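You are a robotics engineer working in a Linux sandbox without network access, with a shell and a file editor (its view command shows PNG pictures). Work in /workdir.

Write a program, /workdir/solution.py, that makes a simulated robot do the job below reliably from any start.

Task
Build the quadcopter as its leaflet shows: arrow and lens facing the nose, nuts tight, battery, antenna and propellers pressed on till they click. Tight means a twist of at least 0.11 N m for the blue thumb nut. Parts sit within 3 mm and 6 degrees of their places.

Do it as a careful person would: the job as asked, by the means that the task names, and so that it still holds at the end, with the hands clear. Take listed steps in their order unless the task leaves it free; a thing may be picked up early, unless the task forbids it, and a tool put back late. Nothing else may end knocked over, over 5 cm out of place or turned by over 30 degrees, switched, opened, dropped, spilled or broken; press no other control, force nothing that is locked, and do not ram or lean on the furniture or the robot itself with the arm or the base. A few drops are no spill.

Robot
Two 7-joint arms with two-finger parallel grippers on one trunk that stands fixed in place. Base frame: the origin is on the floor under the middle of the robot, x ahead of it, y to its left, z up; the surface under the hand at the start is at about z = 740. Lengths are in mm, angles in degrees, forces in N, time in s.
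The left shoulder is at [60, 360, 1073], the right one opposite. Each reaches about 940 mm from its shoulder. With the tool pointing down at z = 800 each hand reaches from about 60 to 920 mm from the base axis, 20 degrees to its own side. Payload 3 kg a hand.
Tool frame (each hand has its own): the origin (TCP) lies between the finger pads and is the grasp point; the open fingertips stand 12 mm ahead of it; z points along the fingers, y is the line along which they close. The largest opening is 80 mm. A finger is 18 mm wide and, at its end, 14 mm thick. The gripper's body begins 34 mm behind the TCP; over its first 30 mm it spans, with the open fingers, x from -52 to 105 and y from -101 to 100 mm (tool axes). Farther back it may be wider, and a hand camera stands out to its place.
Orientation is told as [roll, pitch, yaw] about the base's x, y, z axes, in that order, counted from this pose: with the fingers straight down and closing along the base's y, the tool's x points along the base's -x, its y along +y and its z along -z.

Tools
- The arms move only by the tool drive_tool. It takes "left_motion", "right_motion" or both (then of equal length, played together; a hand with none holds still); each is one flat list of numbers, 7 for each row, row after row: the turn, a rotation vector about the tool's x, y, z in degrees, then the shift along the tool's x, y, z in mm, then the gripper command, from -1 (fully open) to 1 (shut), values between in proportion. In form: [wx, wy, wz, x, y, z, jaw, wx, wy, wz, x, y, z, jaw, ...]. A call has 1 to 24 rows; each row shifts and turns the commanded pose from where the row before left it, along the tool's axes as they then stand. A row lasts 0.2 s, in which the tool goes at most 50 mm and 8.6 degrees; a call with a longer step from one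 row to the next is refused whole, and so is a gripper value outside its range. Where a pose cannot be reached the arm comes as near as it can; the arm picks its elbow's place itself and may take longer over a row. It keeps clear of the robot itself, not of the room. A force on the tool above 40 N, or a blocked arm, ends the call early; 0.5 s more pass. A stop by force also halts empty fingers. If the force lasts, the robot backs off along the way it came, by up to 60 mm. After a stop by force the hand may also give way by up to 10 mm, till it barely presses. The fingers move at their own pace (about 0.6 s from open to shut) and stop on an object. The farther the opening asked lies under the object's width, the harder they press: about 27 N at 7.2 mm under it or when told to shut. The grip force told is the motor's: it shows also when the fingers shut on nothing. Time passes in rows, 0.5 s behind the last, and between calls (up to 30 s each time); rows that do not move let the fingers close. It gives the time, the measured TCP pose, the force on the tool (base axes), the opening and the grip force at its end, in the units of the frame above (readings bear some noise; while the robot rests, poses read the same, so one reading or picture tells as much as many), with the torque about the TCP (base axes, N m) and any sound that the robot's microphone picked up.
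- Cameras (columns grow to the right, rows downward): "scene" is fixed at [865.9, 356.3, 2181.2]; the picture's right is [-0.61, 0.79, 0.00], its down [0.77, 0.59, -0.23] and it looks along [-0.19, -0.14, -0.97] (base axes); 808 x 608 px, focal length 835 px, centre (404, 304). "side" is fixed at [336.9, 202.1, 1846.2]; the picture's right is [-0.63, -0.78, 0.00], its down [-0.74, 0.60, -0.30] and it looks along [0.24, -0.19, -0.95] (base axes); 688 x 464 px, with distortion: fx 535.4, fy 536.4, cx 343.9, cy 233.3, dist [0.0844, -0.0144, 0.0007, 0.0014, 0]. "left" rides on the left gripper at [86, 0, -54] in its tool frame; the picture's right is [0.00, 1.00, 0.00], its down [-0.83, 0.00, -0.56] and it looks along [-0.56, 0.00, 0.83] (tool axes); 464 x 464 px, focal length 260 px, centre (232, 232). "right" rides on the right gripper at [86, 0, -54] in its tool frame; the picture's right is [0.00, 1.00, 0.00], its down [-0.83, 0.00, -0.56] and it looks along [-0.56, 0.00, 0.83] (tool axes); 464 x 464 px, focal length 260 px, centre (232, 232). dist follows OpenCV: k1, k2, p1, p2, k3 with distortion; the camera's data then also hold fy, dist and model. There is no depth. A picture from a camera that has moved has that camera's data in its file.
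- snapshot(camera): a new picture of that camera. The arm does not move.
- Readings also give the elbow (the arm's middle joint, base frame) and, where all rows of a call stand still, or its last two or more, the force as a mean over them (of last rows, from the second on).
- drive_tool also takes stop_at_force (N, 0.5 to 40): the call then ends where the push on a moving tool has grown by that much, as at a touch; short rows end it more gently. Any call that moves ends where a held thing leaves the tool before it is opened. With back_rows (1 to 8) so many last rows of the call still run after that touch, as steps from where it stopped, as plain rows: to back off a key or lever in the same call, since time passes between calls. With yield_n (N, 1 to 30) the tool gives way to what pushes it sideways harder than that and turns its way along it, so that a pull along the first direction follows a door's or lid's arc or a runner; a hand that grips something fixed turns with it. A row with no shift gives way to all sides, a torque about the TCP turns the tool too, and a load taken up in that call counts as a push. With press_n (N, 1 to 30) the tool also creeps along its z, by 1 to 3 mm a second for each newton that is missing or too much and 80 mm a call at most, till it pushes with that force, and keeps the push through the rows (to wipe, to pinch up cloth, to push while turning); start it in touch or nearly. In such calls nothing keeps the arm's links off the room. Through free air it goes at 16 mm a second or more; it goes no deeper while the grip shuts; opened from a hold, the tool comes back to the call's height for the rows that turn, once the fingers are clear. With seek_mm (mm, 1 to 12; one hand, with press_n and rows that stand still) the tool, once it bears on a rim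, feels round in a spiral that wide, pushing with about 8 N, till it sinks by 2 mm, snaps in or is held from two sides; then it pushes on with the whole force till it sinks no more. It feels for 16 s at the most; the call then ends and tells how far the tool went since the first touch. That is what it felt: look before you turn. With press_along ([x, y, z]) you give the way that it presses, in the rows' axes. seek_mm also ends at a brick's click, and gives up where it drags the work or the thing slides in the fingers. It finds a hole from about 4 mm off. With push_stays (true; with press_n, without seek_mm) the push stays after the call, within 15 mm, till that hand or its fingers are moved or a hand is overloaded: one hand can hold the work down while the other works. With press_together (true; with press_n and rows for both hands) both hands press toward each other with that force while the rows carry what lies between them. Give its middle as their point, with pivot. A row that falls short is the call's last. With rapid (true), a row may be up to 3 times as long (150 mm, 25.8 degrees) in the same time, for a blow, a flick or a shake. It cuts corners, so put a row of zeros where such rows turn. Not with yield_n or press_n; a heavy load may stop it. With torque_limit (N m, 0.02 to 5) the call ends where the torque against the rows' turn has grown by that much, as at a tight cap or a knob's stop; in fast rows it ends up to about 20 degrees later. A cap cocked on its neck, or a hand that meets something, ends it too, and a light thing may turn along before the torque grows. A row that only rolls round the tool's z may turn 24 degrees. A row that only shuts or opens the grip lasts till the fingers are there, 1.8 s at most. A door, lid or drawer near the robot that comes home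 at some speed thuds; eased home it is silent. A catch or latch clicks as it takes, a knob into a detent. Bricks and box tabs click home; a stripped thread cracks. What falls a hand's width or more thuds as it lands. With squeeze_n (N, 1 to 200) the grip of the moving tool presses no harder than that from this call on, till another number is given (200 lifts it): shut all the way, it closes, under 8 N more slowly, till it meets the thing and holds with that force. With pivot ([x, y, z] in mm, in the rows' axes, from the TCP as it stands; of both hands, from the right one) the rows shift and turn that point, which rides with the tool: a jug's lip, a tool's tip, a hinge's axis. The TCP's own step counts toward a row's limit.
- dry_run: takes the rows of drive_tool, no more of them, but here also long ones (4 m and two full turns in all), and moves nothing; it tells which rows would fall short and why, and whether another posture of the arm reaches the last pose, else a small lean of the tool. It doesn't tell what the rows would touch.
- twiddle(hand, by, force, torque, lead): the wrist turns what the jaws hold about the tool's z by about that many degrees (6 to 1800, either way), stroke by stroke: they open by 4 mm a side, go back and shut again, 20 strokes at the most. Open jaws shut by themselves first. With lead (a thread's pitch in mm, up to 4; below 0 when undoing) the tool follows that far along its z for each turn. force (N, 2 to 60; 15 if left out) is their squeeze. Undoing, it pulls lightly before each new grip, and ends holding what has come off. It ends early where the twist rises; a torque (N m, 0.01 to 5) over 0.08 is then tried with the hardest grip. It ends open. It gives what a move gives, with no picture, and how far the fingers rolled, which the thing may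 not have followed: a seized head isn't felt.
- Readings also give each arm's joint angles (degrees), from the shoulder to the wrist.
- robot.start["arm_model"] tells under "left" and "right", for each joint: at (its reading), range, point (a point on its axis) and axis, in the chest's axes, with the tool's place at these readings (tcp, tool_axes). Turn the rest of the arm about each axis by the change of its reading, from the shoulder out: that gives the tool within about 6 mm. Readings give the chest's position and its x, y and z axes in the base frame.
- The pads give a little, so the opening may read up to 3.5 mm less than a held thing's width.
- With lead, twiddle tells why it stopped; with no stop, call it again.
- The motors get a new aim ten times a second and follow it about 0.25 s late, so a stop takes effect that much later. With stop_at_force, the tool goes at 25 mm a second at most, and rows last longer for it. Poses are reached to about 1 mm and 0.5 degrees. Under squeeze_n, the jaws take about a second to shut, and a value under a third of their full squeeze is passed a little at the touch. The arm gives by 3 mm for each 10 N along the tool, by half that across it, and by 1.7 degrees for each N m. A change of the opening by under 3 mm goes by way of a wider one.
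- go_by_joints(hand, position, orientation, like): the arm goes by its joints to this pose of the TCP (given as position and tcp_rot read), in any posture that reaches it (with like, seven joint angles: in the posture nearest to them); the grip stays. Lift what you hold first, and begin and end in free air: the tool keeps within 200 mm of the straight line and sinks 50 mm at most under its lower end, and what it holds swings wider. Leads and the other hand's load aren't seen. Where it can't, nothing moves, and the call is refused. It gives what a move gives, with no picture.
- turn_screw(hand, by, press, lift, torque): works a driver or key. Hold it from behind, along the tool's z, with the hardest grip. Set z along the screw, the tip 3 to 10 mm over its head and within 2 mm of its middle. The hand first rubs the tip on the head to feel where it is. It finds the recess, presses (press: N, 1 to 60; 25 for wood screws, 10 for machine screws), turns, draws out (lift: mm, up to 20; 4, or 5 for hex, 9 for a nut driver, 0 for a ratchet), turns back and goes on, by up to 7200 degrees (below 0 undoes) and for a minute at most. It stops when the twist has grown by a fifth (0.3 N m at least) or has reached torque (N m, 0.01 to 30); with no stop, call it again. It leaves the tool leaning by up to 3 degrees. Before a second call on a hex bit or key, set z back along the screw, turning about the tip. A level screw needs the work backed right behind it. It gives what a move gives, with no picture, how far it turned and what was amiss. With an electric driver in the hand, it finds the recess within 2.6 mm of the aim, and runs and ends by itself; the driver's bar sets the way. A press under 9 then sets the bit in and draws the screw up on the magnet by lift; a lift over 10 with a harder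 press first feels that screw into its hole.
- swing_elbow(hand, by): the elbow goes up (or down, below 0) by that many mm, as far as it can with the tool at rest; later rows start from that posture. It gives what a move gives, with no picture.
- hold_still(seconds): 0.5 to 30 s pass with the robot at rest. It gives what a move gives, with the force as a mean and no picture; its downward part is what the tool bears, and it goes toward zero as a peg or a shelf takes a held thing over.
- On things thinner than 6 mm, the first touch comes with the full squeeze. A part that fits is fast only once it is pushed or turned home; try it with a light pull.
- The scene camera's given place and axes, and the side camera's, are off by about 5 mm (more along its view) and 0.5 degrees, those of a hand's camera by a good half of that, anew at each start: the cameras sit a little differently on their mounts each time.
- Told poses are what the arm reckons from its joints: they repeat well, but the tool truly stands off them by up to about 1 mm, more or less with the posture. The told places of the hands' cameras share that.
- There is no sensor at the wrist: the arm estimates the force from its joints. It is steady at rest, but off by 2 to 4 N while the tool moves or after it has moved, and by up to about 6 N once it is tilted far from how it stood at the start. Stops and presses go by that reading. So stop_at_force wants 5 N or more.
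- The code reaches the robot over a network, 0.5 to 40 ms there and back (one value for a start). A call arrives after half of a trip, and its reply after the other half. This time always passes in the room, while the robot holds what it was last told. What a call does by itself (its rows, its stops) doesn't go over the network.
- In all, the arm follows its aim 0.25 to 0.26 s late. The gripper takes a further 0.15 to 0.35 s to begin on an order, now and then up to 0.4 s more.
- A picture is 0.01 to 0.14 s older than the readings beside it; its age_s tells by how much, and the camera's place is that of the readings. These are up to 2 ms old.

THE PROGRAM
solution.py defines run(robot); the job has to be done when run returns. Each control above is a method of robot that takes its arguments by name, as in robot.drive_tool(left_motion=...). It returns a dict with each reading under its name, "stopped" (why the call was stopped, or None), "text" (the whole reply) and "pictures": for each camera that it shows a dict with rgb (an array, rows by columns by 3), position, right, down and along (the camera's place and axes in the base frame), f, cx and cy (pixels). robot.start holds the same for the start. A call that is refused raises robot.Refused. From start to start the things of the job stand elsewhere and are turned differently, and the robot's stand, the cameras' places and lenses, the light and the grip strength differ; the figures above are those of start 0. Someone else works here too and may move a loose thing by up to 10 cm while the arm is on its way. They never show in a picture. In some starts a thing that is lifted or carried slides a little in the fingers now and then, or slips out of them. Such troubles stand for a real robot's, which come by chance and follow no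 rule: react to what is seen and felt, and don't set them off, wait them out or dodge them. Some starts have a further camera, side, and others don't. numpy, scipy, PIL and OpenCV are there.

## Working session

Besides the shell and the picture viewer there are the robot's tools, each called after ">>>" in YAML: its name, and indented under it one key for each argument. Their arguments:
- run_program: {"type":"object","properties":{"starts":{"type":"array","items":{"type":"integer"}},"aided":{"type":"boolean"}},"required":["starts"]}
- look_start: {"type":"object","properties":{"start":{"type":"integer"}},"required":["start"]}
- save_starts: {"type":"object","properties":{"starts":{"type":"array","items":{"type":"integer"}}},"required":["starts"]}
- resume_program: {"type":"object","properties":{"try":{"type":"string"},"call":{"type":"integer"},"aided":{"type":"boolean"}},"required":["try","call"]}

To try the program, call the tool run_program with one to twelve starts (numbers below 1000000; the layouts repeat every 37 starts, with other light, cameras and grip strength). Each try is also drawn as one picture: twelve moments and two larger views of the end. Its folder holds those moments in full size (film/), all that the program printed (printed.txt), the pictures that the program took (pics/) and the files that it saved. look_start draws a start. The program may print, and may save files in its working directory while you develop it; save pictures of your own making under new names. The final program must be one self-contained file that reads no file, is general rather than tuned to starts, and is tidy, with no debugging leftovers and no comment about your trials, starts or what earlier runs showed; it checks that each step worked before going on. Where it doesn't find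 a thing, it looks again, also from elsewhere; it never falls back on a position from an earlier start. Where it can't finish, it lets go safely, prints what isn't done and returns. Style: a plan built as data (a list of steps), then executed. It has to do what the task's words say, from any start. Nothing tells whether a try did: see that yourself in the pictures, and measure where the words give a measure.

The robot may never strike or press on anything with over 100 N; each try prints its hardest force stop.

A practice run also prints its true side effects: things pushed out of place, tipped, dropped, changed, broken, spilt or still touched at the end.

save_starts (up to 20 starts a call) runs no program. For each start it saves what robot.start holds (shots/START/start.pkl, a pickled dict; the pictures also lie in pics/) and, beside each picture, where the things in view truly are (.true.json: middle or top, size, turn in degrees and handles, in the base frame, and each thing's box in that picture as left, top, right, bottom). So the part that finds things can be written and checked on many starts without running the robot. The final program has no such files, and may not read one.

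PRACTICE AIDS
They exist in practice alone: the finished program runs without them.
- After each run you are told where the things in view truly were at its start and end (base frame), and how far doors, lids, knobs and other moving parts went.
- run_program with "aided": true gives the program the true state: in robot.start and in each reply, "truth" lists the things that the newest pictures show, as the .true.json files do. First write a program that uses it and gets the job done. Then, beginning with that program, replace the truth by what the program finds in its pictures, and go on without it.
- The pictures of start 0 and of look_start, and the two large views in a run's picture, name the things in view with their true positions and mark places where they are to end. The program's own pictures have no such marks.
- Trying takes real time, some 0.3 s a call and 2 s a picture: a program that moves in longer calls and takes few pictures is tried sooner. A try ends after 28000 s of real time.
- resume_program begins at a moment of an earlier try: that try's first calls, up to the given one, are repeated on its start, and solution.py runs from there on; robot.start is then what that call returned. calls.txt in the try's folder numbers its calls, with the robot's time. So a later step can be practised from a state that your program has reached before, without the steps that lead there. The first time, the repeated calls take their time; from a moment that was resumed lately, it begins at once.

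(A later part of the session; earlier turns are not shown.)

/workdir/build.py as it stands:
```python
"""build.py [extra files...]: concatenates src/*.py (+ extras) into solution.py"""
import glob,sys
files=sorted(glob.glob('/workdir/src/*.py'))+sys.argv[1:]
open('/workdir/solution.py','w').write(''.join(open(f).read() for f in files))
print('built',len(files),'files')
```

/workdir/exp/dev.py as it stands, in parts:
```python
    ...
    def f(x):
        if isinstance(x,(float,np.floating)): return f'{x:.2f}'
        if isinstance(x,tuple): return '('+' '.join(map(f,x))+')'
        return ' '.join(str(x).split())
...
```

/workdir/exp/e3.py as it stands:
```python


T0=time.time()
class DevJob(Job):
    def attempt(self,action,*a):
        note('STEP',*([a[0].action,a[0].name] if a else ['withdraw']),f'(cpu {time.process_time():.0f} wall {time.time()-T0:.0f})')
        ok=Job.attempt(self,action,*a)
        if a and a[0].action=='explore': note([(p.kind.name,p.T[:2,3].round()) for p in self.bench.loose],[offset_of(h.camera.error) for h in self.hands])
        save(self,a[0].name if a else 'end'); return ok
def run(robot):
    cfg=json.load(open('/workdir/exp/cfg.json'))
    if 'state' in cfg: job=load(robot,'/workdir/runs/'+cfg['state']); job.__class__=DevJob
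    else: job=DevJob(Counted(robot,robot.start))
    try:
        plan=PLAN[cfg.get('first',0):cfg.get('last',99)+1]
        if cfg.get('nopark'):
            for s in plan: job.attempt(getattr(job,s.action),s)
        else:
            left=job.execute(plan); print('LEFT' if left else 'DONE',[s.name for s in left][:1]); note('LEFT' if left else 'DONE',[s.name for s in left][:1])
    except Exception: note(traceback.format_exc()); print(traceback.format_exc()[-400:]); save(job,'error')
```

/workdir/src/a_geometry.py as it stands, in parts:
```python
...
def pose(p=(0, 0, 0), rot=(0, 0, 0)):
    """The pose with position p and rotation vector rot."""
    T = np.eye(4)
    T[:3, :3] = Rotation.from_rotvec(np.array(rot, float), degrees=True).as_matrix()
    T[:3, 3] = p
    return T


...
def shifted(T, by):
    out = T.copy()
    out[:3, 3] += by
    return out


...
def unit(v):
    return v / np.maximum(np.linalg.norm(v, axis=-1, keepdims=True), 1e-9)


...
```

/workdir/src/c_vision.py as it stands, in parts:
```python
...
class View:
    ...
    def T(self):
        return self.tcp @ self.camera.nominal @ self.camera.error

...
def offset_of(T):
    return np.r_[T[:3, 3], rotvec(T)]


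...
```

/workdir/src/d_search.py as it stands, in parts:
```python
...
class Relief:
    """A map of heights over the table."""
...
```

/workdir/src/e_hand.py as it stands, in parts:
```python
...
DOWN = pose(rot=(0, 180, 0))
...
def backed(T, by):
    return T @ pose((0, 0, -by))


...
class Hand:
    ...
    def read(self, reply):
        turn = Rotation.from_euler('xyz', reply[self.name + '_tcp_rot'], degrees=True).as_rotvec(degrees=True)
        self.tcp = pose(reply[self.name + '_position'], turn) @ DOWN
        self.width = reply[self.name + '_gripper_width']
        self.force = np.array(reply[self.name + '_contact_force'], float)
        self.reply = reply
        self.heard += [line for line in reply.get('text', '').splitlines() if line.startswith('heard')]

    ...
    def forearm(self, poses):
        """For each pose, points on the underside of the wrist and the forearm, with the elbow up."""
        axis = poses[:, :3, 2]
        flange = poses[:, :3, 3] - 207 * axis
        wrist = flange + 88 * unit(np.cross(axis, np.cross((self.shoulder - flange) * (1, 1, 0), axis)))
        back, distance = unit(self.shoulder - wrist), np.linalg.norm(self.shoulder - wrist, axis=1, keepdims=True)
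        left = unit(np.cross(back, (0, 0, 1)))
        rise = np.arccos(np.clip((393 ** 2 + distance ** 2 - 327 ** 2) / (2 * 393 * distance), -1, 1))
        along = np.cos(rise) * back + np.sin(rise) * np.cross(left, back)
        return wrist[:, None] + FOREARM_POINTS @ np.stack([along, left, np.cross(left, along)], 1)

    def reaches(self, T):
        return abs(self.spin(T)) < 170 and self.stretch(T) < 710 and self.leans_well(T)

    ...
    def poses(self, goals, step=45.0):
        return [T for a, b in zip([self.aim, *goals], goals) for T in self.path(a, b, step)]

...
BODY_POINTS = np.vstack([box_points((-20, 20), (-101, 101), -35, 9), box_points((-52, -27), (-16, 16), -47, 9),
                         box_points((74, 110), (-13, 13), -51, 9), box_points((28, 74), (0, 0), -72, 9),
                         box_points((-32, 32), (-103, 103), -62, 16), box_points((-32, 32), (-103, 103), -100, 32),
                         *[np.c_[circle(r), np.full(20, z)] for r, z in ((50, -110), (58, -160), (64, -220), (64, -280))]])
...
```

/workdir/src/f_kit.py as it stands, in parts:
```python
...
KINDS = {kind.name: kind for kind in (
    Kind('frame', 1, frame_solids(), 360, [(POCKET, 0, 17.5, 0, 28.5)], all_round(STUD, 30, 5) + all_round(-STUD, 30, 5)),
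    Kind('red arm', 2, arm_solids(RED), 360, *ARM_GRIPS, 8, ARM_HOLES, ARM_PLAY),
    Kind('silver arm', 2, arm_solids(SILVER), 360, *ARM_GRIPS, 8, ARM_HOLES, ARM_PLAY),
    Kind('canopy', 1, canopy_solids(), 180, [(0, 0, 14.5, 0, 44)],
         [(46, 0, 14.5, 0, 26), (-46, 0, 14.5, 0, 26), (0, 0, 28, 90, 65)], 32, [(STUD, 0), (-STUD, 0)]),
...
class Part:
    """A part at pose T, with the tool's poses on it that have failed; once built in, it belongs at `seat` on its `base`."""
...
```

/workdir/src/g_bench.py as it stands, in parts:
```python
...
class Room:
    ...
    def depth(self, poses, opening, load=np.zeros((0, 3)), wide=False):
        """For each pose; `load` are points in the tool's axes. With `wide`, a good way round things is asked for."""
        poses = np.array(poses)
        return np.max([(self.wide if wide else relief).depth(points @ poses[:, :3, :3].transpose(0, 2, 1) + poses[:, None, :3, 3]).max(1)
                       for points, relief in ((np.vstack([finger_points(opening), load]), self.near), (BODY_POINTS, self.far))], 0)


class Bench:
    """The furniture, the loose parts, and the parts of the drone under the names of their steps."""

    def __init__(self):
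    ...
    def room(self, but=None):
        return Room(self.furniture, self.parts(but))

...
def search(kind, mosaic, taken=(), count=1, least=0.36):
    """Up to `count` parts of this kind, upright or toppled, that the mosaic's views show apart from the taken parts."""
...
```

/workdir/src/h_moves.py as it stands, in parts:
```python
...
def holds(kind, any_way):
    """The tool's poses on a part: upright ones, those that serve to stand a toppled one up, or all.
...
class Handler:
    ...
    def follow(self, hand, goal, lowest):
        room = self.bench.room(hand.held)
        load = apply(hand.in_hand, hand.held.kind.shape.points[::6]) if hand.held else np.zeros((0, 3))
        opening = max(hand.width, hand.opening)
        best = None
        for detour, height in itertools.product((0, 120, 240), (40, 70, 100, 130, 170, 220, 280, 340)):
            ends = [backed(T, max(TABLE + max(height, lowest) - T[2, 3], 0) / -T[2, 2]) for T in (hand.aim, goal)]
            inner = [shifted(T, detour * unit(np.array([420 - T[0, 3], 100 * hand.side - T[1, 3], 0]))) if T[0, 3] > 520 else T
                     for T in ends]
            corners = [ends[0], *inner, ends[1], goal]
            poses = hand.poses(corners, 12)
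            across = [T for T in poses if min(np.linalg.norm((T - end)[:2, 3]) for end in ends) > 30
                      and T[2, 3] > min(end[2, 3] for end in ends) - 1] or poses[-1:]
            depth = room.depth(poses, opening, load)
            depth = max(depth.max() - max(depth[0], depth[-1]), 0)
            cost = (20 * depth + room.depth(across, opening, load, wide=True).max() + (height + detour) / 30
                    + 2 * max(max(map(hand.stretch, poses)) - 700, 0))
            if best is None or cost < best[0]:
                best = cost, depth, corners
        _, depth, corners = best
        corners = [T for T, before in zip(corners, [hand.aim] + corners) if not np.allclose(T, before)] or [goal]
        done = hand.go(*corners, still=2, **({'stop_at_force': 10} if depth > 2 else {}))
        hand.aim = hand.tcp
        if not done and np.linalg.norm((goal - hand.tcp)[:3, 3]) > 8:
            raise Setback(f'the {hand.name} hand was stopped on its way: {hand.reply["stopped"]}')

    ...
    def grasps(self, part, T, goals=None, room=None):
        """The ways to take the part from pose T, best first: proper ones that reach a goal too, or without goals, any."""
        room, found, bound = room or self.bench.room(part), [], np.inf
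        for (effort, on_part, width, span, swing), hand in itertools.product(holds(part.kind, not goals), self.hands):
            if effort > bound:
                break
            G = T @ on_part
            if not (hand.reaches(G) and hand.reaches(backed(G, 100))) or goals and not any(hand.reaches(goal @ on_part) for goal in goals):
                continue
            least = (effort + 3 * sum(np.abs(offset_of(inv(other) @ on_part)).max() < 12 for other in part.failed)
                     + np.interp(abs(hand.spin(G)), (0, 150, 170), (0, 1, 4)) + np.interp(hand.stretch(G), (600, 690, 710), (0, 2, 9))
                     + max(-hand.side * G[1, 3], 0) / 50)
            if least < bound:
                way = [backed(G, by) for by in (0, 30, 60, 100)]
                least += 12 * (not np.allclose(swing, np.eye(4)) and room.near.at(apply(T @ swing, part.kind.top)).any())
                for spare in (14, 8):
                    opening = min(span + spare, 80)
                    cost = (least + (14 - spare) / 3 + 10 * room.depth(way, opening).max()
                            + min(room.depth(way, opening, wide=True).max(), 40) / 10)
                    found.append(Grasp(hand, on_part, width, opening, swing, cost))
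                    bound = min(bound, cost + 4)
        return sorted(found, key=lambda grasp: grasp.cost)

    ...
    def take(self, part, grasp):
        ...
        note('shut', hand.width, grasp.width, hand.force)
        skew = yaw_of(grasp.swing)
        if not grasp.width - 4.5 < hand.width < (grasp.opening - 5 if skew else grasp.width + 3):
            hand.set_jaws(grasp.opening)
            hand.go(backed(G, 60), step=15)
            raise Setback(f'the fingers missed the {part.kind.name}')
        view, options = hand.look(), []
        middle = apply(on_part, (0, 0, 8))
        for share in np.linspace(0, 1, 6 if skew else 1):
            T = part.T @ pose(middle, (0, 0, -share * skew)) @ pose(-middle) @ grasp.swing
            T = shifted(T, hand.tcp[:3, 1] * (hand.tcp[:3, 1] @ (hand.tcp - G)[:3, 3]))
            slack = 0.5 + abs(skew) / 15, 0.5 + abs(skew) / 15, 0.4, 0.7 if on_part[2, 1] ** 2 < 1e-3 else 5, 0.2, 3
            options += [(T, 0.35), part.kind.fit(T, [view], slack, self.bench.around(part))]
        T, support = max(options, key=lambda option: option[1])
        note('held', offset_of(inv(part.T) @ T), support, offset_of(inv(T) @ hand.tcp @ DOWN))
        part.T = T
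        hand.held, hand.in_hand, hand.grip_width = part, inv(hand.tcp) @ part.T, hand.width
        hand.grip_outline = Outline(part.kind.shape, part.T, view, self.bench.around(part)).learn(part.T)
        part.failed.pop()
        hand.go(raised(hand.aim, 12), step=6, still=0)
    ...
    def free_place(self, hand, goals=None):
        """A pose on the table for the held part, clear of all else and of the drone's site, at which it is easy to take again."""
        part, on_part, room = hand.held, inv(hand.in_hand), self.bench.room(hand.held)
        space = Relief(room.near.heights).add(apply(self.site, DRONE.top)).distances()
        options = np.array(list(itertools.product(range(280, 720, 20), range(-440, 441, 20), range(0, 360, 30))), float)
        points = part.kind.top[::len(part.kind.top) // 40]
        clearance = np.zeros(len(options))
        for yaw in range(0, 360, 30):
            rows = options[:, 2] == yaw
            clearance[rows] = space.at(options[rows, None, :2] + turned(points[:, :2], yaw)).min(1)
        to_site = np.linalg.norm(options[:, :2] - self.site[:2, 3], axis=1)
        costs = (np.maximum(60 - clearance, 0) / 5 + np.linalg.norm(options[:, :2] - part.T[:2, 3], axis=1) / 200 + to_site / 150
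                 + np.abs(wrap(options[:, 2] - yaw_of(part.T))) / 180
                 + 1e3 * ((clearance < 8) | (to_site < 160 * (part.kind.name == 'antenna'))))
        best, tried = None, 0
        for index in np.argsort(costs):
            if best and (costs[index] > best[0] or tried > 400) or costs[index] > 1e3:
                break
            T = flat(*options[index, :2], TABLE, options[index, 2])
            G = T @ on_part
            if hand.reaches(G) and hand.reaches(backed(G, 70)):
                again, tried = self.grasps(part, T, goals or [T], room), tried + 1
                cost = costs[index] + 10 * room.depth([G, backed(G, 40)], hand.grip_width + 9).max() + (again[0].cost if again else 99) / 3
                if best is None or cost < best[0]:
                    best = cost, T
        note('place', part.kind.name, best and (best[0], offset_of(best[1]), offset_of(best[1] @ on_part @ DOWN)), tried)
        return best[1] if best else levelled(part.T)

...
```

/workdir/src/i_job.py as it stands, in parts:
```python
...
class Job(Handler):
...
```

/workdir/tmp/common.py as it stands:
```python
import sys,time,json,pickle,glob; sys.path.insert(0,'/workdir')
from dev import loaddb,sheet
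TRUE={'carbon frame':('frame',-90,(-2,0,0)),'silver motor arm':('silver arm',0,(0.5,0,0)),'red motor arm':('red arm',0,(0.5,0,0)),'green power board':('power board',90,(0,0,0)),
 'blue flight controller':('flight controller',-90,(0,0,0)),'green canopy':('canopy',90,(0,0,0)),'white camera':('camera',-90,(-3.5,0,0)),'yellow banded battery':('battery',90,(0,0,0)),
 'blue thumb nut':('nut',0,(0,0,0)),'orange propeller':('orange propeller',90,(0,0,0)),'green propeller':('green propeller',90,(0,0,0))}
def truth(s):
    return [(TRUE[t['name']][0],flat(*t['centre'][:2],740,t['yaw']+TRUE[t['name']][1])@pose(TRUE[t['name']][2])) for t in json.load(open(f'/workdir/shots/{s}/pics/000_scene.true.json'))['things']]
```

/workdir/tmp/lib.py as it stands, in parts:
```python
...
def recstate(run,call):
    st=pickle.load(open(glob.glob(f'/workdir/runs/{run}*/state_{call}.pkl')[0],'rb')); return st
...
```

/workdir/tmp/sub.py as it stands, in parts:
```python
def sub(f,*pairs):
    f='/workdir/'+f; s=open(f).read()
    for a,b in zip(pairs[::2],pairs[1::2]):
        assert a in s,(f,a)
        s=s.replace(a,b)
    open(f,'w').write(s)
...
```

```bash
cd /workdir && cat runs/029_start25/log.txt | cut -c1-220 | tail -50; ls runs/029_start25; cat exp/e8.py; cat tmp/lib.py tmp/sub.py
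```

```text
[39 58s] search green propeller True 1 [(0.82, array([ 641., -311.])), (0.79, array([ 448., -217.])), (0.21, array([ 663., -355.]))]
[39 58s] search flight controller True 1 [(0.81, array([569., 141.])), (0.18, array([355., 627.]))]
[39 58s] search antenna True 1 [(0.72, array([ 597., -407.])), (0.19, array([ 598., -652.]))]
[39 58s] search nut True 1 [(0.83, array([ 717., -491.])), (0.82, array([ 731., -185.])), (0.27, array([410., 600.]))]
[39 58s] search camera True 1 [(0.72, array([ 474., -511.])), (0.31, array([ 705., -646.]))]
[39 58s] SAVED explore
[39 58s] FOUND 17
[39 58s] STEP shift silver arm [799.34 380.23]
[39 58s] shift silver arm left [ -5. 0. 14.3 -0. -0. -15. ] -15.00 5.24
[41 91s] sight silver arm [-1.4 0.85 -0.09 -0.01 -0.04 0.05] 0.67 0.66
[43 93s] sight silver arm [-0. 0. 0. -0.01 0. -0. ] 0.34 0.04
[45 95s] search silver arm True 1 [(0.77, array([835., 478.])), (0.22, array([780., 496.]))]
[45 95s] SETBACK the silver arm is not where it was
[45 95s] shift silver arm left [ -5. -0.97 17.41 0. -10.99 179.66] 0.00 10.05
[48 106s] sight silver arm [ 0.06 -0.95 0.07 0.02 0.03 -0.05] 0.72 0.72
[50 108s] sight silver arm [-0.27 0.25 -0.05 -0.01 -0.03 -0.03] 0.69 0.72
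[51 109s] down [ 5.48 -4.14 -82.28 0.3 1.17 -0.29] [ 0.6 0.5 -0.5] stopped in row 3 (left hand): the arm was blocked (forearm on something outside); the commanded pose is now the measured one
[52 110s] SETBACK a finger came down on something beside the silver arm
[52 110s] shift silver arm left [ -5. 0. 14.3 -0. -0. -165. ] 15.00 11.95
[54 114s] sight silver arm [ 0.08 -0.03 0. -0.01 -0.01 0.06] 0.73 0.73
[56 115s] sight silver arm [ 0.01 -0. 0.07 -0.03 0.01 0.01] 0.72 0.71
[57 116s] down [ 5.4 0.21 -71.2 0.43 1.1 0.01] [ 0.8 -0.2 0.1] stopped in row 4 (left hand): the arm was blocked (forearm on something outside); the commanded pose is now the measured one
[58 117s] SETBACK a finger came down on something beside the silver arm
[58 117s] SAVED silver arm
[58 117s] STEP shift canopy [830.65 265.31]
[58 117s] shift canopy left [ 46. -0. 14.5 0. -0. 180. ] 0.00 5.04
[61 126s] sight canopy [ 1.27 -0.81 0.16 0. 0.07 -0.04] 0.84 0.84
[63 127s] sight canopy [-0.1 -0.14 -0.18 -0.01 0.08 -0.08] 0.76 0.71
[65 130s] down [-0.15 -0.78 0.96 0.01 0.14 0.32] [2.1 0.1 1.5] None
[66 132s] shut 25.60 26 [ 1.7 -0.1 1.6]
[67 132s] held [-0.81 1.03 0.24 0.02 -0.14 -0.57] 0.68 [ 46.73 0.13 13.18 0. -0.02 -179.75]
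[68 133s] place canopy (3.53 [680. 80. 740. 0. 0. 120.] [656.53 120.4 753.18 0.01 -0.01 -59.75]) 2
[70 138s] load [-0.03 -0.01 -0. 0.02 -0.03 0.02] 0.88 0.07 387
[76 145s] sight canopy [-0.65 0.05 0.06 -0.01 0.07 0.02] 0.83 0.83
[76 145s] DONE canopy
[76 145s] SAVED canopy
[76 145s] STEP shift battery [ 933.61 -316.14]
[76 145s] shift battery right [ 1.96 5.35 20.32 -29.62 37.37 59.44] -30.00 63.24
[80 157s] sight battery [0.6 1.08 0.26 0.02 0.01 0.25] 0.80 0.80
[82 159s] sight battery [ 0.18 -0.05 0.09 -0.08 0.01 -0.07] 0.84 0.88
[84 162s] down [ 0.09 0.28 -0.73 0.14 -0.03 0.24] [0.3 0.5 0.6] None
[85 164s] shut 64.20 58 [-1.5 -0.3 -0.7]
[86 164s] held [-0.14 -0.03 0.66 -0.91 -0.06 0.02] 0.91 [ 1.61 5.15 20.59 -28.83 36.83 59.54]
[87 165s] place battery (4.68 [ 340. -200. 740. 0. 0. 120.] [ 334.74 -201.18 760.59 66.59 9.42 -164.1 ]) 4
[89 170s] load [ 0.24 -0.14 -0.7 -0.32 -0.91 -0.1 ] 0.84 0.68 300
[89 170s] SLID [-0.45 0.11 0.54 0.61 -0.09 0.74]
[95 179s] sight battery [-0.36 0.25 0.29 0.04 0. 0.34] 0.71 0.71
[95 179s] DONE battery
[95 179s] SAVED battery
[95 179s] END 55.24 308.78
calls.txt
film
film.png
log.txt
pics
printed.txt
solution.py
state_39.pkl
state_58.pkl
state_76.pkl
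state_95.pkl
views.pkl


T0=time.time()
def run(robot):
    "explores, then shifts only the parts that have no proper grasp"
    job=Job(Counted(robot,robot.start))
    try:
        job.attempt(job.explore,PLAN[0]); save(job,'explore'); note('FOUND',len(job.bench.loose))
        frame=job.loose_part(KINDS['frame'],np.eye(4)); job.site=job.choose_site(frame)[0]
        order=[s.kind for s in PLAN]; hard=[]
        for p in list(job.bench.loose):
            if p is frame or p.kind is not p.kind.upright: continue
            room=Room(job.bench.furniture,[q for q in job.bench.loose if q is not p and order.index(q.kind.name)>order.index(p.kind.name)])
            g=job.grasps(p,p.T,[job.site@t for t in p.kind.twins]+[job.site@flat(0,0,0,90)],room)
            if not g or g[0].cost>20: hard.append(p)
        for p in hard:
            note('STEP','shift',p.kind.name,p.T[:2,3])
            for _ in range(3):
                try:
                    job.free_hands()
                    if p not in job.bench.loose: note('SETBACK lost'); break
                    job.shift(p); note('DONE',p.kind.name); break
                except Setback as e: note('SETBACK',e)
            save(job,p.kind.name)
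        note('END',time.process_time(),time.time()-T0)
    except Exception: note(traceback.format_exc()); print(traceback.format_exc()[-400:])
import glob
for f in sorted(glob.glob('/workdir/src/*.py')): exec(compile(open(f).read(),f,'exec'))
exec(open('/workdir/tmp/common.py').read())
def overlay(view,items,box=None,scale=2,around=()):
    im=cv2.resize(np.clip(view.image,0,255).astype(np.uint8),None,fx=scale,fy=scale,interpolation=cv2.INTER_CUBIC)
    for shape,T in items:
        o=Outline(shape,T,view,around)
        if not len(o.points): continue
        px=o.project(T)[0]; s=o.support(T)
        for p,q in zip(px,s): cv2.circle(im,tuple(np.round(((p+0.5)*scale-0.5)*16).astype(int).tolist()),10,(0,255,0) if q>0.5 else (255,0,255),-1,cv2.LINE_AA,4)
    if box is not None:
        c,h=box; im=cv2.getRectSubPix(im,(2*h,2*h),tuple(map(float,(np.array(c)+0.5)*scale)))
    return im
np.set_printoptions(suppress=True,precision=2,linewidth=200)
def fingers(tcp,w): return [(FINGER,tcp@flat(0,0,0,a)@pose((0,w/2,0))) for a in (0,180)]
def dbviews(run):
    cams={}; out=[]
    for d in loaddb(run):
        if 'R' not in d: continue
        tcp=np.eye(4); tcp[:3,:3]=d['R']; tcp[:3,3]=d['p']
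        cam=cams.setdefault(d['h'],Camera(inv(tcp)@told_pose(d['cam'])))
        v=View(d['cam'],cam,tcp,fingers(tcp,d['w'])); v.name=d['name']; v.h=d['h']; out.append(v)
    return out
def fakecal(vs,s):
    "calibrate survey cameras on true part poses"
    tr=[(k,T) for k,T in truth(s) if k in ('frame','red arm','canopy','battery','orange propeller','silver arm')]
    shp={'frame':Shape(frame_solids()),'red arm':Shape(arm_solids(RED)),'silver arm':Shape(arm_solids(SILVER)),'canopy':Shape(canopy_solids()),'battery':Shape(battery_solids()),'orange propeller':Shape(propeller_solids(ORANGE,1))}
    for h in ('left','right'):
        V=[v for v in vs if v.h==h]; L=[]
        for v in V:
            for k,T in tr:
                if v.clear(T[None,:3,3])[0]<0.5: continue
                own,sc=fit(shp[k],T,[v],(8,8,0.3,0.3,0.3,3),reaches=(6,4,2,1.5),limit=150)
                if sc>0.5: o=Outline(shp[k],own,v,limit=150); L.append((o,o.match(own,1.5),T))
        cam=V[0].camera; st=1/np.array([3.5]*3+[.4]*3)
        for tol in (10,5,2,1.5,1.5):
            m,J=zip(*[o.equations(T,f,tol) for o,f,T in L]); A=np.vstack([np.vstack(J)[:,6:],np.diag(st)]); b=np.concatenate([*m,-offset_of(cam.error)*st])
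            d=np.linalg.solve(A.T@A,A.T@b); cam.error=cam.error@pose(d[:3],d[3:])
        print(h,offset_of(cam.error))
def recviews(run,lo=0,hi=9999):
    out={}; f=open(glob.glob(f'/workdir/runs/{run}*/views.pkl')[0],'rb')
    while True:
        try: d=pickle.load(f)
        except EOFError: return out
        if d['call']<lo: continue
        if d['call']>hi: return out
        cam=Camera(d['cam'][0]); cam.error,cam.gains=d['cam'][1:]
        v=View(dict(rgb=d['img'],f=d['f'][0],cx=d['c'][0]+.5,cy=d['c'][1]+.5),cam,d['tcp'],fingers(d['tcp'],d['w'])); v.d=d; v.h=d['h']; out[d['call']]=v
def recstate(run,call):
    st=pickle.load(open(glob.glob(f'/workdir/runs/{run}*/state_{call}.pkl')[0],'rb')); return st
def show(ims,cols,path='/workdir/tmp/sheet.png'):
    ims=list(ims)
    while len(ims)%cols: ims.append(np.zeros_like(ims[0]))
    cv2.imwrite(path,np.vstack([np.hstack(ims[i:i+cols]) for i in range(0,len(ims),cols)])[...,::-1])
def note(*a):
    if globals().get('LOUD'): print(*a)
def sub(f,*pairs):
    f='/workdir/'+f; s=open(f).read()
    for a,b in zip(pairs[::2],pairs[1::2]):
        assert a in s,(f,a)
        s=s.replace(a,b)
    open(f,'w').write(s)
def between(f,a,b,new):
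    f='/workdir/'+f; s=open(f).read(); i=s.index(a); j=s.index(b,i) if b else len(s)
    open(f,'w').write(s[:i]+new+s[j:])
```

```bash
cd /workdir && cat > /tmp/ed.py <<'EOF'
exec(open('/workdir/tmp/sub.py').read())
sub('src/e_hand.py',"np.stack([along, left, np.cross(left, along)], 1)","np.stack([along, -self.side * left, np.cross(left, along)], 1)")
sub('src/g_bench.py',"""(BODY_POINTS, self.far))], 0)
""","""(BODY_POINTS, self.far))], 0)

    def cramping(self, hand, poses):
        \"\"\"About how deep the hand's forearm would come into things at these poses.\"\"\"
        return min(self.far.depth(hand.forearm(np.array(poses))).max(), 80)
""")
EOF
python /tmp/ed.py
cat > tmp/t28.py <<'EOF'
exec(open('/workdir/tmp/lib.py').read())
import types
st=recstate('029_start25',58)
job=Job(types.SimpleNamespace(start=st['start'])); job.bench.furniture=Relief(st['furn']); job.bench.loose=[Part(KINDS[k],T) for k,T in st['loose']]
p=min(job.bench.loose,key=lambda p:np.linalg.norm(p.T[:2,3]-(835,478))); room=job.bench.room(p); h=job.hands[0]
for o,b in (([ -5.,-0.97,17.41,0.,-10.99,179.66],82),([-5,0,14.3,0,0,-165],71)):
    G=p.T@pose(o[:3],o[3:])@inv(DOWN)
    print([round(room.cramping(h,[backed(G,x)])) for x in (150,100,b,40,0)])
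for g in job.grasps(p,p.T)[:12]: print(g.hand.name,offset_of(g.on_part@DOWN),round(g.cost,1),room.cramping(g.hand,[p.T@g.on_part]))
best=[]
for (effort,on_part,width,span,swing) in holds(p.kind,True):
    G=p.T@on_part
    if h.reaches(G) and h.reaches(backed(G,100)): best.append((room.cramping(h,[G,backed(G,100)]),effort,room.depth([G,backed(G,50),backed(G,100)],span+8).max(),offset_of(on_part@DOWN)))
for b in sorted(best,key=lambda b:b[0]/3+b[1]+10*b[2])[:12]: print(b)
EOF
python tmp/t28.py
```

```text
[0, 4, 16, 41, 80]
[0, 15, 29, 29, 61]
left [ -5.    -0.97  17.41   0.   -10.99 179.66] 10.0 80
left [  -5.     0.    14.3   -0.    -0.  -165. ] 12.0 60.85425533932059
left [ -5.    -0.97  17.41   0.   -10.99 179.66] 12.0 80
left [  -4.75   -0.94   17.41   -1.33   10.07 -164.72] 12.6 57.1441284797033
left [ 43.14  -2.2   30.82  12.01 -17.72  30.88] 12.9 29.44375
left [  43.14   -2.2    30.82   23.51   15.94 -146.58] 13.4 29.44375
left [  -5.     0.    14.3   -0.    -0.  -165. ] 14.0 60.85425533932059
left [  -4.75   -0.94   17.41   -1.33   10.07 -164.72] 14.6 57.1441284797033
left [ 43.14  -2.2   30.82  12.01 -17.72  30.88] 14.9 29.44375
left [43.8  -0.69 26.77  2.62 -9.77 29.92] 15.2 57.69617180581959
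left [ 44.03  -4.89  29.83  35.18  24.56 -88.58] 15.3 0.0
left [  43.14   -2.2    30.82   23.51   15.94 -146.58] 15.4 29.44375
(np.float64(0.0), 6.75, np.float64(0.0), array([ 45.  ,  -4.  ,  27.08,  23.51, -23.51,  87.75]))
(np.float64(0.0), 6.75, np.float64(0.0), array([ 45.  ,  -4.  ,  27.08,  23.51,  23.51, -87.75]))
(np.float64(0.0), 7.75, np.float64(0.0), array([ 45.  ,  -4.93,  26.74,  29.75,  29.75, -86.39]))
(np.float64(0.0), 8.625, np.float64(0.0), array([ 45.  ,  -5.66,  26.23,  35.18,  35.18, -84.92]))
(np.float64(0.0), 11.25, np.float64(0.0), array([ 44.03,  -4.89,  29.83,  35.18,  24.56, -88.58]))
(np.float64(0.0), 12.125, np.float64(0.0), array([ 44.03,  -5.61,  29.02,  40.58,  30.14, -87.53]))
(np.float64(10.515624999999998), 9.0, np.float64(0.0), array([ 44.49,  -2.84,  30.82,  16.77, -14.51,  60.51]))
(np.float64(10.515624999999998), 9.0, np.float64(0.0), array([  44.49,   -2.84,   30.82,   16.63,   19.22, -117.19]))
(np.float64(0.0), 14.0, np.float64(0.0), array([ 44.91,  -4.09,  30.48,  25.5 , -21.13,  74.91]))
(np.float64(0.0), 14.0, np.float64(0.0), array([  44.91,   -4.09,   30.48,   22.46,   27.11, -100.34]))
(np.float64(0.0), 14.0, np.float64(0.0), array([ 44.91,  -4.09,  30.48,  25.5 , -21.13,  74.91]))
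(np.float64(0.0), 14.0, np.float64(0.0), array([  44.91,   -4.09,   30.48,   22.46,   27.11, -100.34]))
```

```bash
cd /workdir && cat > /tmp/ed.py <<'EOF'
exec(open('/workdir/tmp/sub.py').read())
sub('src/h_moves.py',"""                least += 12 * (not np.allclose""","""                least += room.cramping(hand, way) / 3 + 12 * (not np.allclose""",
"""                    + 2 * max(max(map(hand.stretch, poses)) - 700, 0))""","""                    + 2 * max(max(map(hand.stretch, poses)) - 700, 0) + room.cramping(hand, across) / 3)""",
"""                cost = costs[index] + 10 * room.depth([G, backed(G, 40)], hand.grip_width + 9).max() + (again[0].cost if again else 99) / 3
""","""                cost = (costs[index] + 10 * room.depth([G, backed(G, 40)], hand.grip_width + 9).max()
                        + (room.cramping(hand, [G]) + (again[0].cost if again else 99)) / 3)
""",
"""        for share in np.linspace(0, 1, 6 if skew else 1):
            T = part.T @ pose(middle, (0, 0, -share * skew)) @ pose(-middle) @ grasp.swing
            T = shifted(T, hand.tcp[:3, 1] * (hand.tcp[:3, 1] @ (hand.tcp - G)[:3, 3]))
""","""        for share, slid in itertools.product(np.linspace(0, 1, 6), (0, 5, -5)) if skew else ((0, 0),):
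            T = part.T @ pose(middle, (0, 0, -share * skew)) @ pose(-middle) @ grasp.swing
            T = shifted(T, hand.tcp[:3, 1] * (hand.tcp[:3, 1] @ (hand.tcp - G)[:3, 3]) + slid * unit(hand.tcp[:3, 0] * (1, 1, 0)))
""")
EOF
python /tmp/ed.py; python tmp/t28.py | head -8; ls tmp/worlds; (timeout 500 python tmp/t18.py 0 4 7 10 14 > /tmp/o1.txt 2>&1 &) ; timeout 500 python tmp/t18.py 16 21 25 11 12 6; cat /tmp/o1.txt
```

```text
[0, 4, 16, 41, 80]
[0, 15, 29, 29, 61]
left [ 44.03  -4.89  29.83  35.18  24.56 -88.58] 15.3 0.0
left [ 45.    -4.93  26.74  29.75  29.75 -86.39] 16.0 0.0
left [ 44.03  -5.61  29.02  40.58  30.14 -87.53] 16.2 0.0
left [ 45.    -5.66  26.23  35.18  35.18 -84.92] 16.2 0.0
left [ 45.    -4.    27.08  23.51  23.51 -87.75] 16.7 0.0
left [ 45.    -4.    27.08  23.51 -23.51  87.75] 16.9 0.0
1.pkl
10.pkl
13.pkl
14.pkl
15.pkl
16.pkl
2.pkl
21.pkl
25.pkl
3.pkl
5.pkl
6.pkl
8.pkl
9.pkl
16 17
    take flight controller [886. 189.] left cost 57.4 depth 3.2 stretch 708 lean 30 skew 15 open 80 [15.  4.] -2
    take battery [ 884. -337.] right cost 14.2 depth 0.0 stretch 685 lean 30 skew -15 open 57 [0. 0.] 12
    site [350. 130.] moves 4 cpu 8
21 17
    take orange propeller [ 910. -319.] right cost 154.4 depth 10.5 stretch 704 lean 45 skew 45 open 70 [0. 0.] -170
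    down orange propeller [520. -80.] depth 0.0 True lean 45 [ 0.58  0.41 -0.7 ]
    site [340.  80.] moves 6 cpu 10
25 17
    take battery [ 934. -317.] right cost 91.6 depth 6.3 stretch 702 lean 45 skew -15 open 78 [0. 0.] 165
    down battery [620.   0.] depth 0.0 True lean 45 [ 0.67  0.25 -0.7 ]
    site [400.   0.] moves 4 cpu 6
0 17
    site [370.  80.] moves 3 cpu 6
4 17
    take canopy [860. 403.] left cost 13.7 depth 0.0 stretch 693 lean 21 skew 0 open 79 [0. 0.] 128
    site [530.  10.] moves 8 cpu 11Traceback (most recent call last):
  File "/workdir/tmp/t18.py", line 28, in <module>
    job=world(s); job.__class__=Dry; job.moves=0; t=time.time(); print(s,len(job.bench.loose))
  File "/workdir/tmp/t18.py", line 6, in world
    else: F,L=pickle.load(open(f'tmp/world{s}.pkl','rb')); L=[(k,False,T) for k,T in L]
                          ~~~~^^^^^^^^^^^^^^^^^^^^^^^^^^
FileNotFoundError: [Errno 2] No such file or directory: 'tmp/world11.pkl'
```

```bash
cd /workdir && cat /tmp/o1.txt; grep -h "\] shift" runs/029_start*/log.txt | cut -c1-150; cat > tmp/t29.py <<'EOF'
exec(open('/workdir/tmp/lib.py').read())
import types,re
for d in sorted(glob.glob('/workdir/runs/029_start*')):
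    st=recstate(d.split('/')[-1],sorted(int(f.split('_')[-1][:-4]) for f in glob.glob(d+'/state_*'))[0])
    job=Job(types.SimpleNamespace(start=st['start'])); job.bench.furniture=Relief(st['furn']); job.bench.loose=[Part(KINDS[k] if '*' not in k else KINDS[k[:-1]].toppled[0],T) for k,T in st['loose']]
    for l in open(d+'/log.txt'):
        m=re.search(r'STEP shift (.*) \[(.*)\]',l)
        if m: xy=np.array(m[2].split(),float); p=min(job.bench.loose,key=lambda p:np.linalg.norm(p.T[:2,3]-xy))
        m=re.search(r'\] shift (.*) (left|right) \[(.*)\] (\S+) (\S+)',l)
        if m:
            o=np.array(m[3].split(),float); G=p.T@pose(o[:3],o[3:])@inv(DOWN); h=job.hands[m[2]=='right']; room=job.bench.room(p)
            g=job.grasps(p,p.T)[0]
            print(d[-2:],m[1],xy,'used',m[5],'cramp',round(room.cramping(h,[G,backed(G,100)])),'| now',round(g.cost,1),offset_of(g.on_part@DOWN),round(room.cramping(g.hand,[p.T@g.on_part])))
EOF
python tmp/t29.py
```

```text
0 17
    site [370.  80.] moves 3 cpu 6
4 17
    take canopy [860. 403.] left cost 13.7 depth 0.0 stretch 693 lean 21 skew 0 open 79 [0. 0.] 128
    site [530.  10.] moves 8 cpu 11
7 17
    take canopy [897. 198.] left cost 12.9 depth 0.0 stretch 691 lean 30 skew 0 open 79 [0. 0.] 13
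    site [340. -20.] moves 7 cpu 9
10 17
    down antenna [ 600. -120.] depth 0.0 True lean 62 [ 0.77  0.45 -0.45]
    take orange propeller [ 627. -333.] right cost 13.5 depth 0.0 stretch 586 lean 29 skew 15 open 35 [0. 0.] -8
    site [430.  10.] moves 4 cpu 8
[39 55s] shift orange propeller right [ 3.46 2. 14.88 -7.85 29.31 29.31] 15.00 13.50
[57 111s] shift camera right [ 4. 0. 24.08 0. 30. 0. ] 0.00 6.24
[39 53s] shift power board left [ -2.74 0. 15.13 0. -20. 0. ] 0.00 5.32
[57 111s] shift green propeller right [ 1.39 27.1 14.57 0. 10. 0. ] 0.00 6.38
[75 136s] shift flight controller left [ -4. 17.85 15.08 0. -30. 0. ] 0.00 13.77
[93 164s] shift nut right [ -3.76 -1.37 19.58 41.55 7.33 -155.05] 0.00 6.81
[113 193s] shift camera right [ 6.53 -4.9 24.23 23.51 40.73 -56.77] 30.00 25.66
[39 56s] shift orange propeller right [ 1.39 -0. 14.57 15.69 -0. 179.32] 0.00 4.25
[57 113s] shift green propeller right [-0. -0. 13.8 0. -0. 15. ] 0.00 3.92
[74 135s] shift flight controller left [ 0. 4. 15.08 -23.51 -23.51 -87.75] 0.00 9.75
[92 162s] shift nut right [ -4. 0. 19.58 -46.59 0. 173.87] 0.00 6.52
[111 191s] shift nut right [ 0.24 1.37 19.27 -6.98 8.32 79.78] 0.00 3.20
[39 55s] shift silver arm left [-3.61 0. 15.07 0. 10. 0. ] 0.00 2.47
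[56 104s] shift battery right [ 2.74 0. 20.63 0. 20. 0. ] 0.00 5.72
[74 132s] shift orange propeller right [ -1.34 0.36 14.57 -14.38 1.89 164.42] 0.00 6.77
[91 153s] shift green propeller right [ 3.28 4.66 16.35 -23.99 40.09 45.31] 30.00 32.14
[108 178s] shift flight controller left [ 1.46 -5.46 14.23 29.36 38.26 -70.88] 15.00 17.63
[131 222s] shift flight controller left [-0. 0. 14. 0. -0. 0.] 0.00 0.33
[39 56s] shift red arm left [ 45. -1.39 26.77 7.85 7.85 -89.75] 0.00 5.18
[56 107s] shift silver arm right [ 45. 0. 26. -0. -0. -90.] 0.00 5.73
[74 137s] shift orange propeller right [ -3.65 -4.37 16.35 51.07 20.22 -115.27] 45.00 53.18
[94 173s] shift camera right [ -1.39 0. 23.77 0. -10. 0. ] 0.00 4.12
[102 184s] shift camera right [ -1.39 0. 23.77 -15.69 0. 179.32] 0.00 4.65
[39 58s] shift silver arm left [ -5. 0. 14.3 -0. -0. -15. ] -15.00 5.24
[45 95s] shift silver arm left [ -5. -0.97 17.41 0. -10.99 179.66] 0.00 10.05
[52 110s] shift silver arm left [ -5. 0. 14.3 -0. -0. -165. ] 15.00 11.95
[58 117s] shift canopy left [ 46. -0. 14.5 0. -0. 180. ] 0.00 5.04
[76 145s] shift battery right [ 1.96 5.35 20.32 -29.62 37.37 59.44] -30.00 63.24
10 orange propeller [ 626.92 -333.2 ] used 13.50 cramp 0 | now 13.5 [ 3.46  2.   14.88 -7.85 29.31 29.31] 0
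10 camera [ 891.54 -288.2 ] used 6.24 cramp 0 | now 6.2 [ 4.    0.   24.08  0.   30.    0.  ] 0
11 power board [723.87 535.66] used 5.32 cramp 0 | now 5.3 [ -2.74   0.    15.13   0.   -20.     0.  ] 0
11 green propeller [ 587.1  -301.31] used 6.38 cramp 0 | now 6.4 [ 1.39 27.1  14.57  0.   10.    0.  ] 0
11 flight controller [914.1  427.58] used 13.77 cramp 0 | now 13.8 [ -4.    17.85  15.08   0.   -30.     0.  ] 0
11 nut [ 892.35 -253.83] used 6.81 cramp 0 | now 6.8 [  -3.76   -1.37   19.58   41.55    7.33 -155.05] 0
11 camera [ 918.26 -176.96] used 25.66 cramp 0 | now 25.7 [  6.53  -4.9   24.23  23.51  40.73 -56.77] 0
12 orange propeller [ 797.68 -124.7 ] used 4.25 cramp 0 | now 4.2 [  1.39  -0.    14.57  15.69  -0.   179.32] 0
12 green propeller [ 692.57 -338.49] used 3.92 cramp 0 | now 3.9 [-0.  -0.  13.8  0.  -0.  15. ] 0
12 flight controller [891.89 398.45] used 9.75 cramp 0 | now 9.7 [  0.     4.    15.08 -23.51 -23.51 -87.75] 0
12 nut [ 903.16 -349.61] used 6.52 cramp 0 | now 6.5 [ -4.     0.    19.58 -46.59   0.   173.87] 0
12 nut [ 703.45 -398.81] used 3.20 cramp 0 | now 3.2 [ 0.24  1.37 19.27 -6.98  8.32 79.78] 0
14 silver arm [684.29 467.15] used 2.47 cramp 0 | now 2.5 [-3.61  0.   15.07  0.   10.    0.  ] 0
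14 battery [817.92 -71.  ] used 5.72 cramp 0 | now 5.7 [ 2.74  0.   20.63  0.   20.    0.  ] 0
14 orange propeller [ 609.36 -397.07] used 6.77 cramp 0 | now 6.8 [ -1.34   0.36  14.57 -14.38   1.89 164.42] 0
14 green propeller [ 932.73 -243.7 ] used 32.14 cramp 0 | now 32.1 [  3.28   4.66  16.35 -23.99  40.09  45.31] 0
14 flight controller [920.36 335.96] used 17.63 cramp 0 | now 17.6 [  1.46  -5.46  14.23  29.36  38.26 -70.88] 0
14 flight controller [920.36 335.96] used 0.33 cramp 0 | now 17.6 [  1.46  -5.46  14.23  29.36  38.26 -70.88] 0
21 red arm [727.19 395.26] used 5.18 cramp 0 | now 5.2 [ 45.    -1.39  26.77   7.85   7.85 -89.75] 0
21 silver arm [755.63 -79.35] used 5.73 cramp 0 | now 5.7 [ 45.   0.  26.  -0.  -0. -90.] 0
21 orange propeller [ 910.88 -319.42] used 53.18 cramp 0 | now 53.2 [  -3.65   -4.37   16.35   51.07   20.22 -115.27] 0
21 camera [ 808.27 -367.34] used 4.12 cramp 0 | now 4.1 [ -1.39   0.    23.77   0.   -10.     0.  ] 0
21 camera [ 808.27 -367.34] used 4.65 cramp 0 | now 4.1 [ -1.39   0.    23.77   0.   -10.     0.  ] 0
25 silver arm [799.34 380.23] used 5.24 cramp 0 | now 5.2 [ -5.    0.   14.3  -0.   -0.  -15. ] 0
25 silver arm [799.34 380.23] used 10.05 cramp 0 | now 5.2 [ -5.    0.   14.3  -0.   -0.  -15. ] 0
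25 silver arm [799.34 380.23] used 11.95 cramp 0 | now 5.2 [ -5.    0.   14.3  -0.   -0.  -15. ] 0
25 canopy [830.65 265.31] used 5.04 cramp 0 | now 5.0 [ 46.   -0.   14.5   0.   -0.  180. ] 0
25 battery [ 933.61 -316.14] used 63.24 cramp 0 | now 63.2 [  1.96   5.35  20.32 -29.62  37.37  59.44] 0
```

```bash
cd /workdir && python build.py exp/dev.py exp/e3.py
```

```text
built 11 files
```

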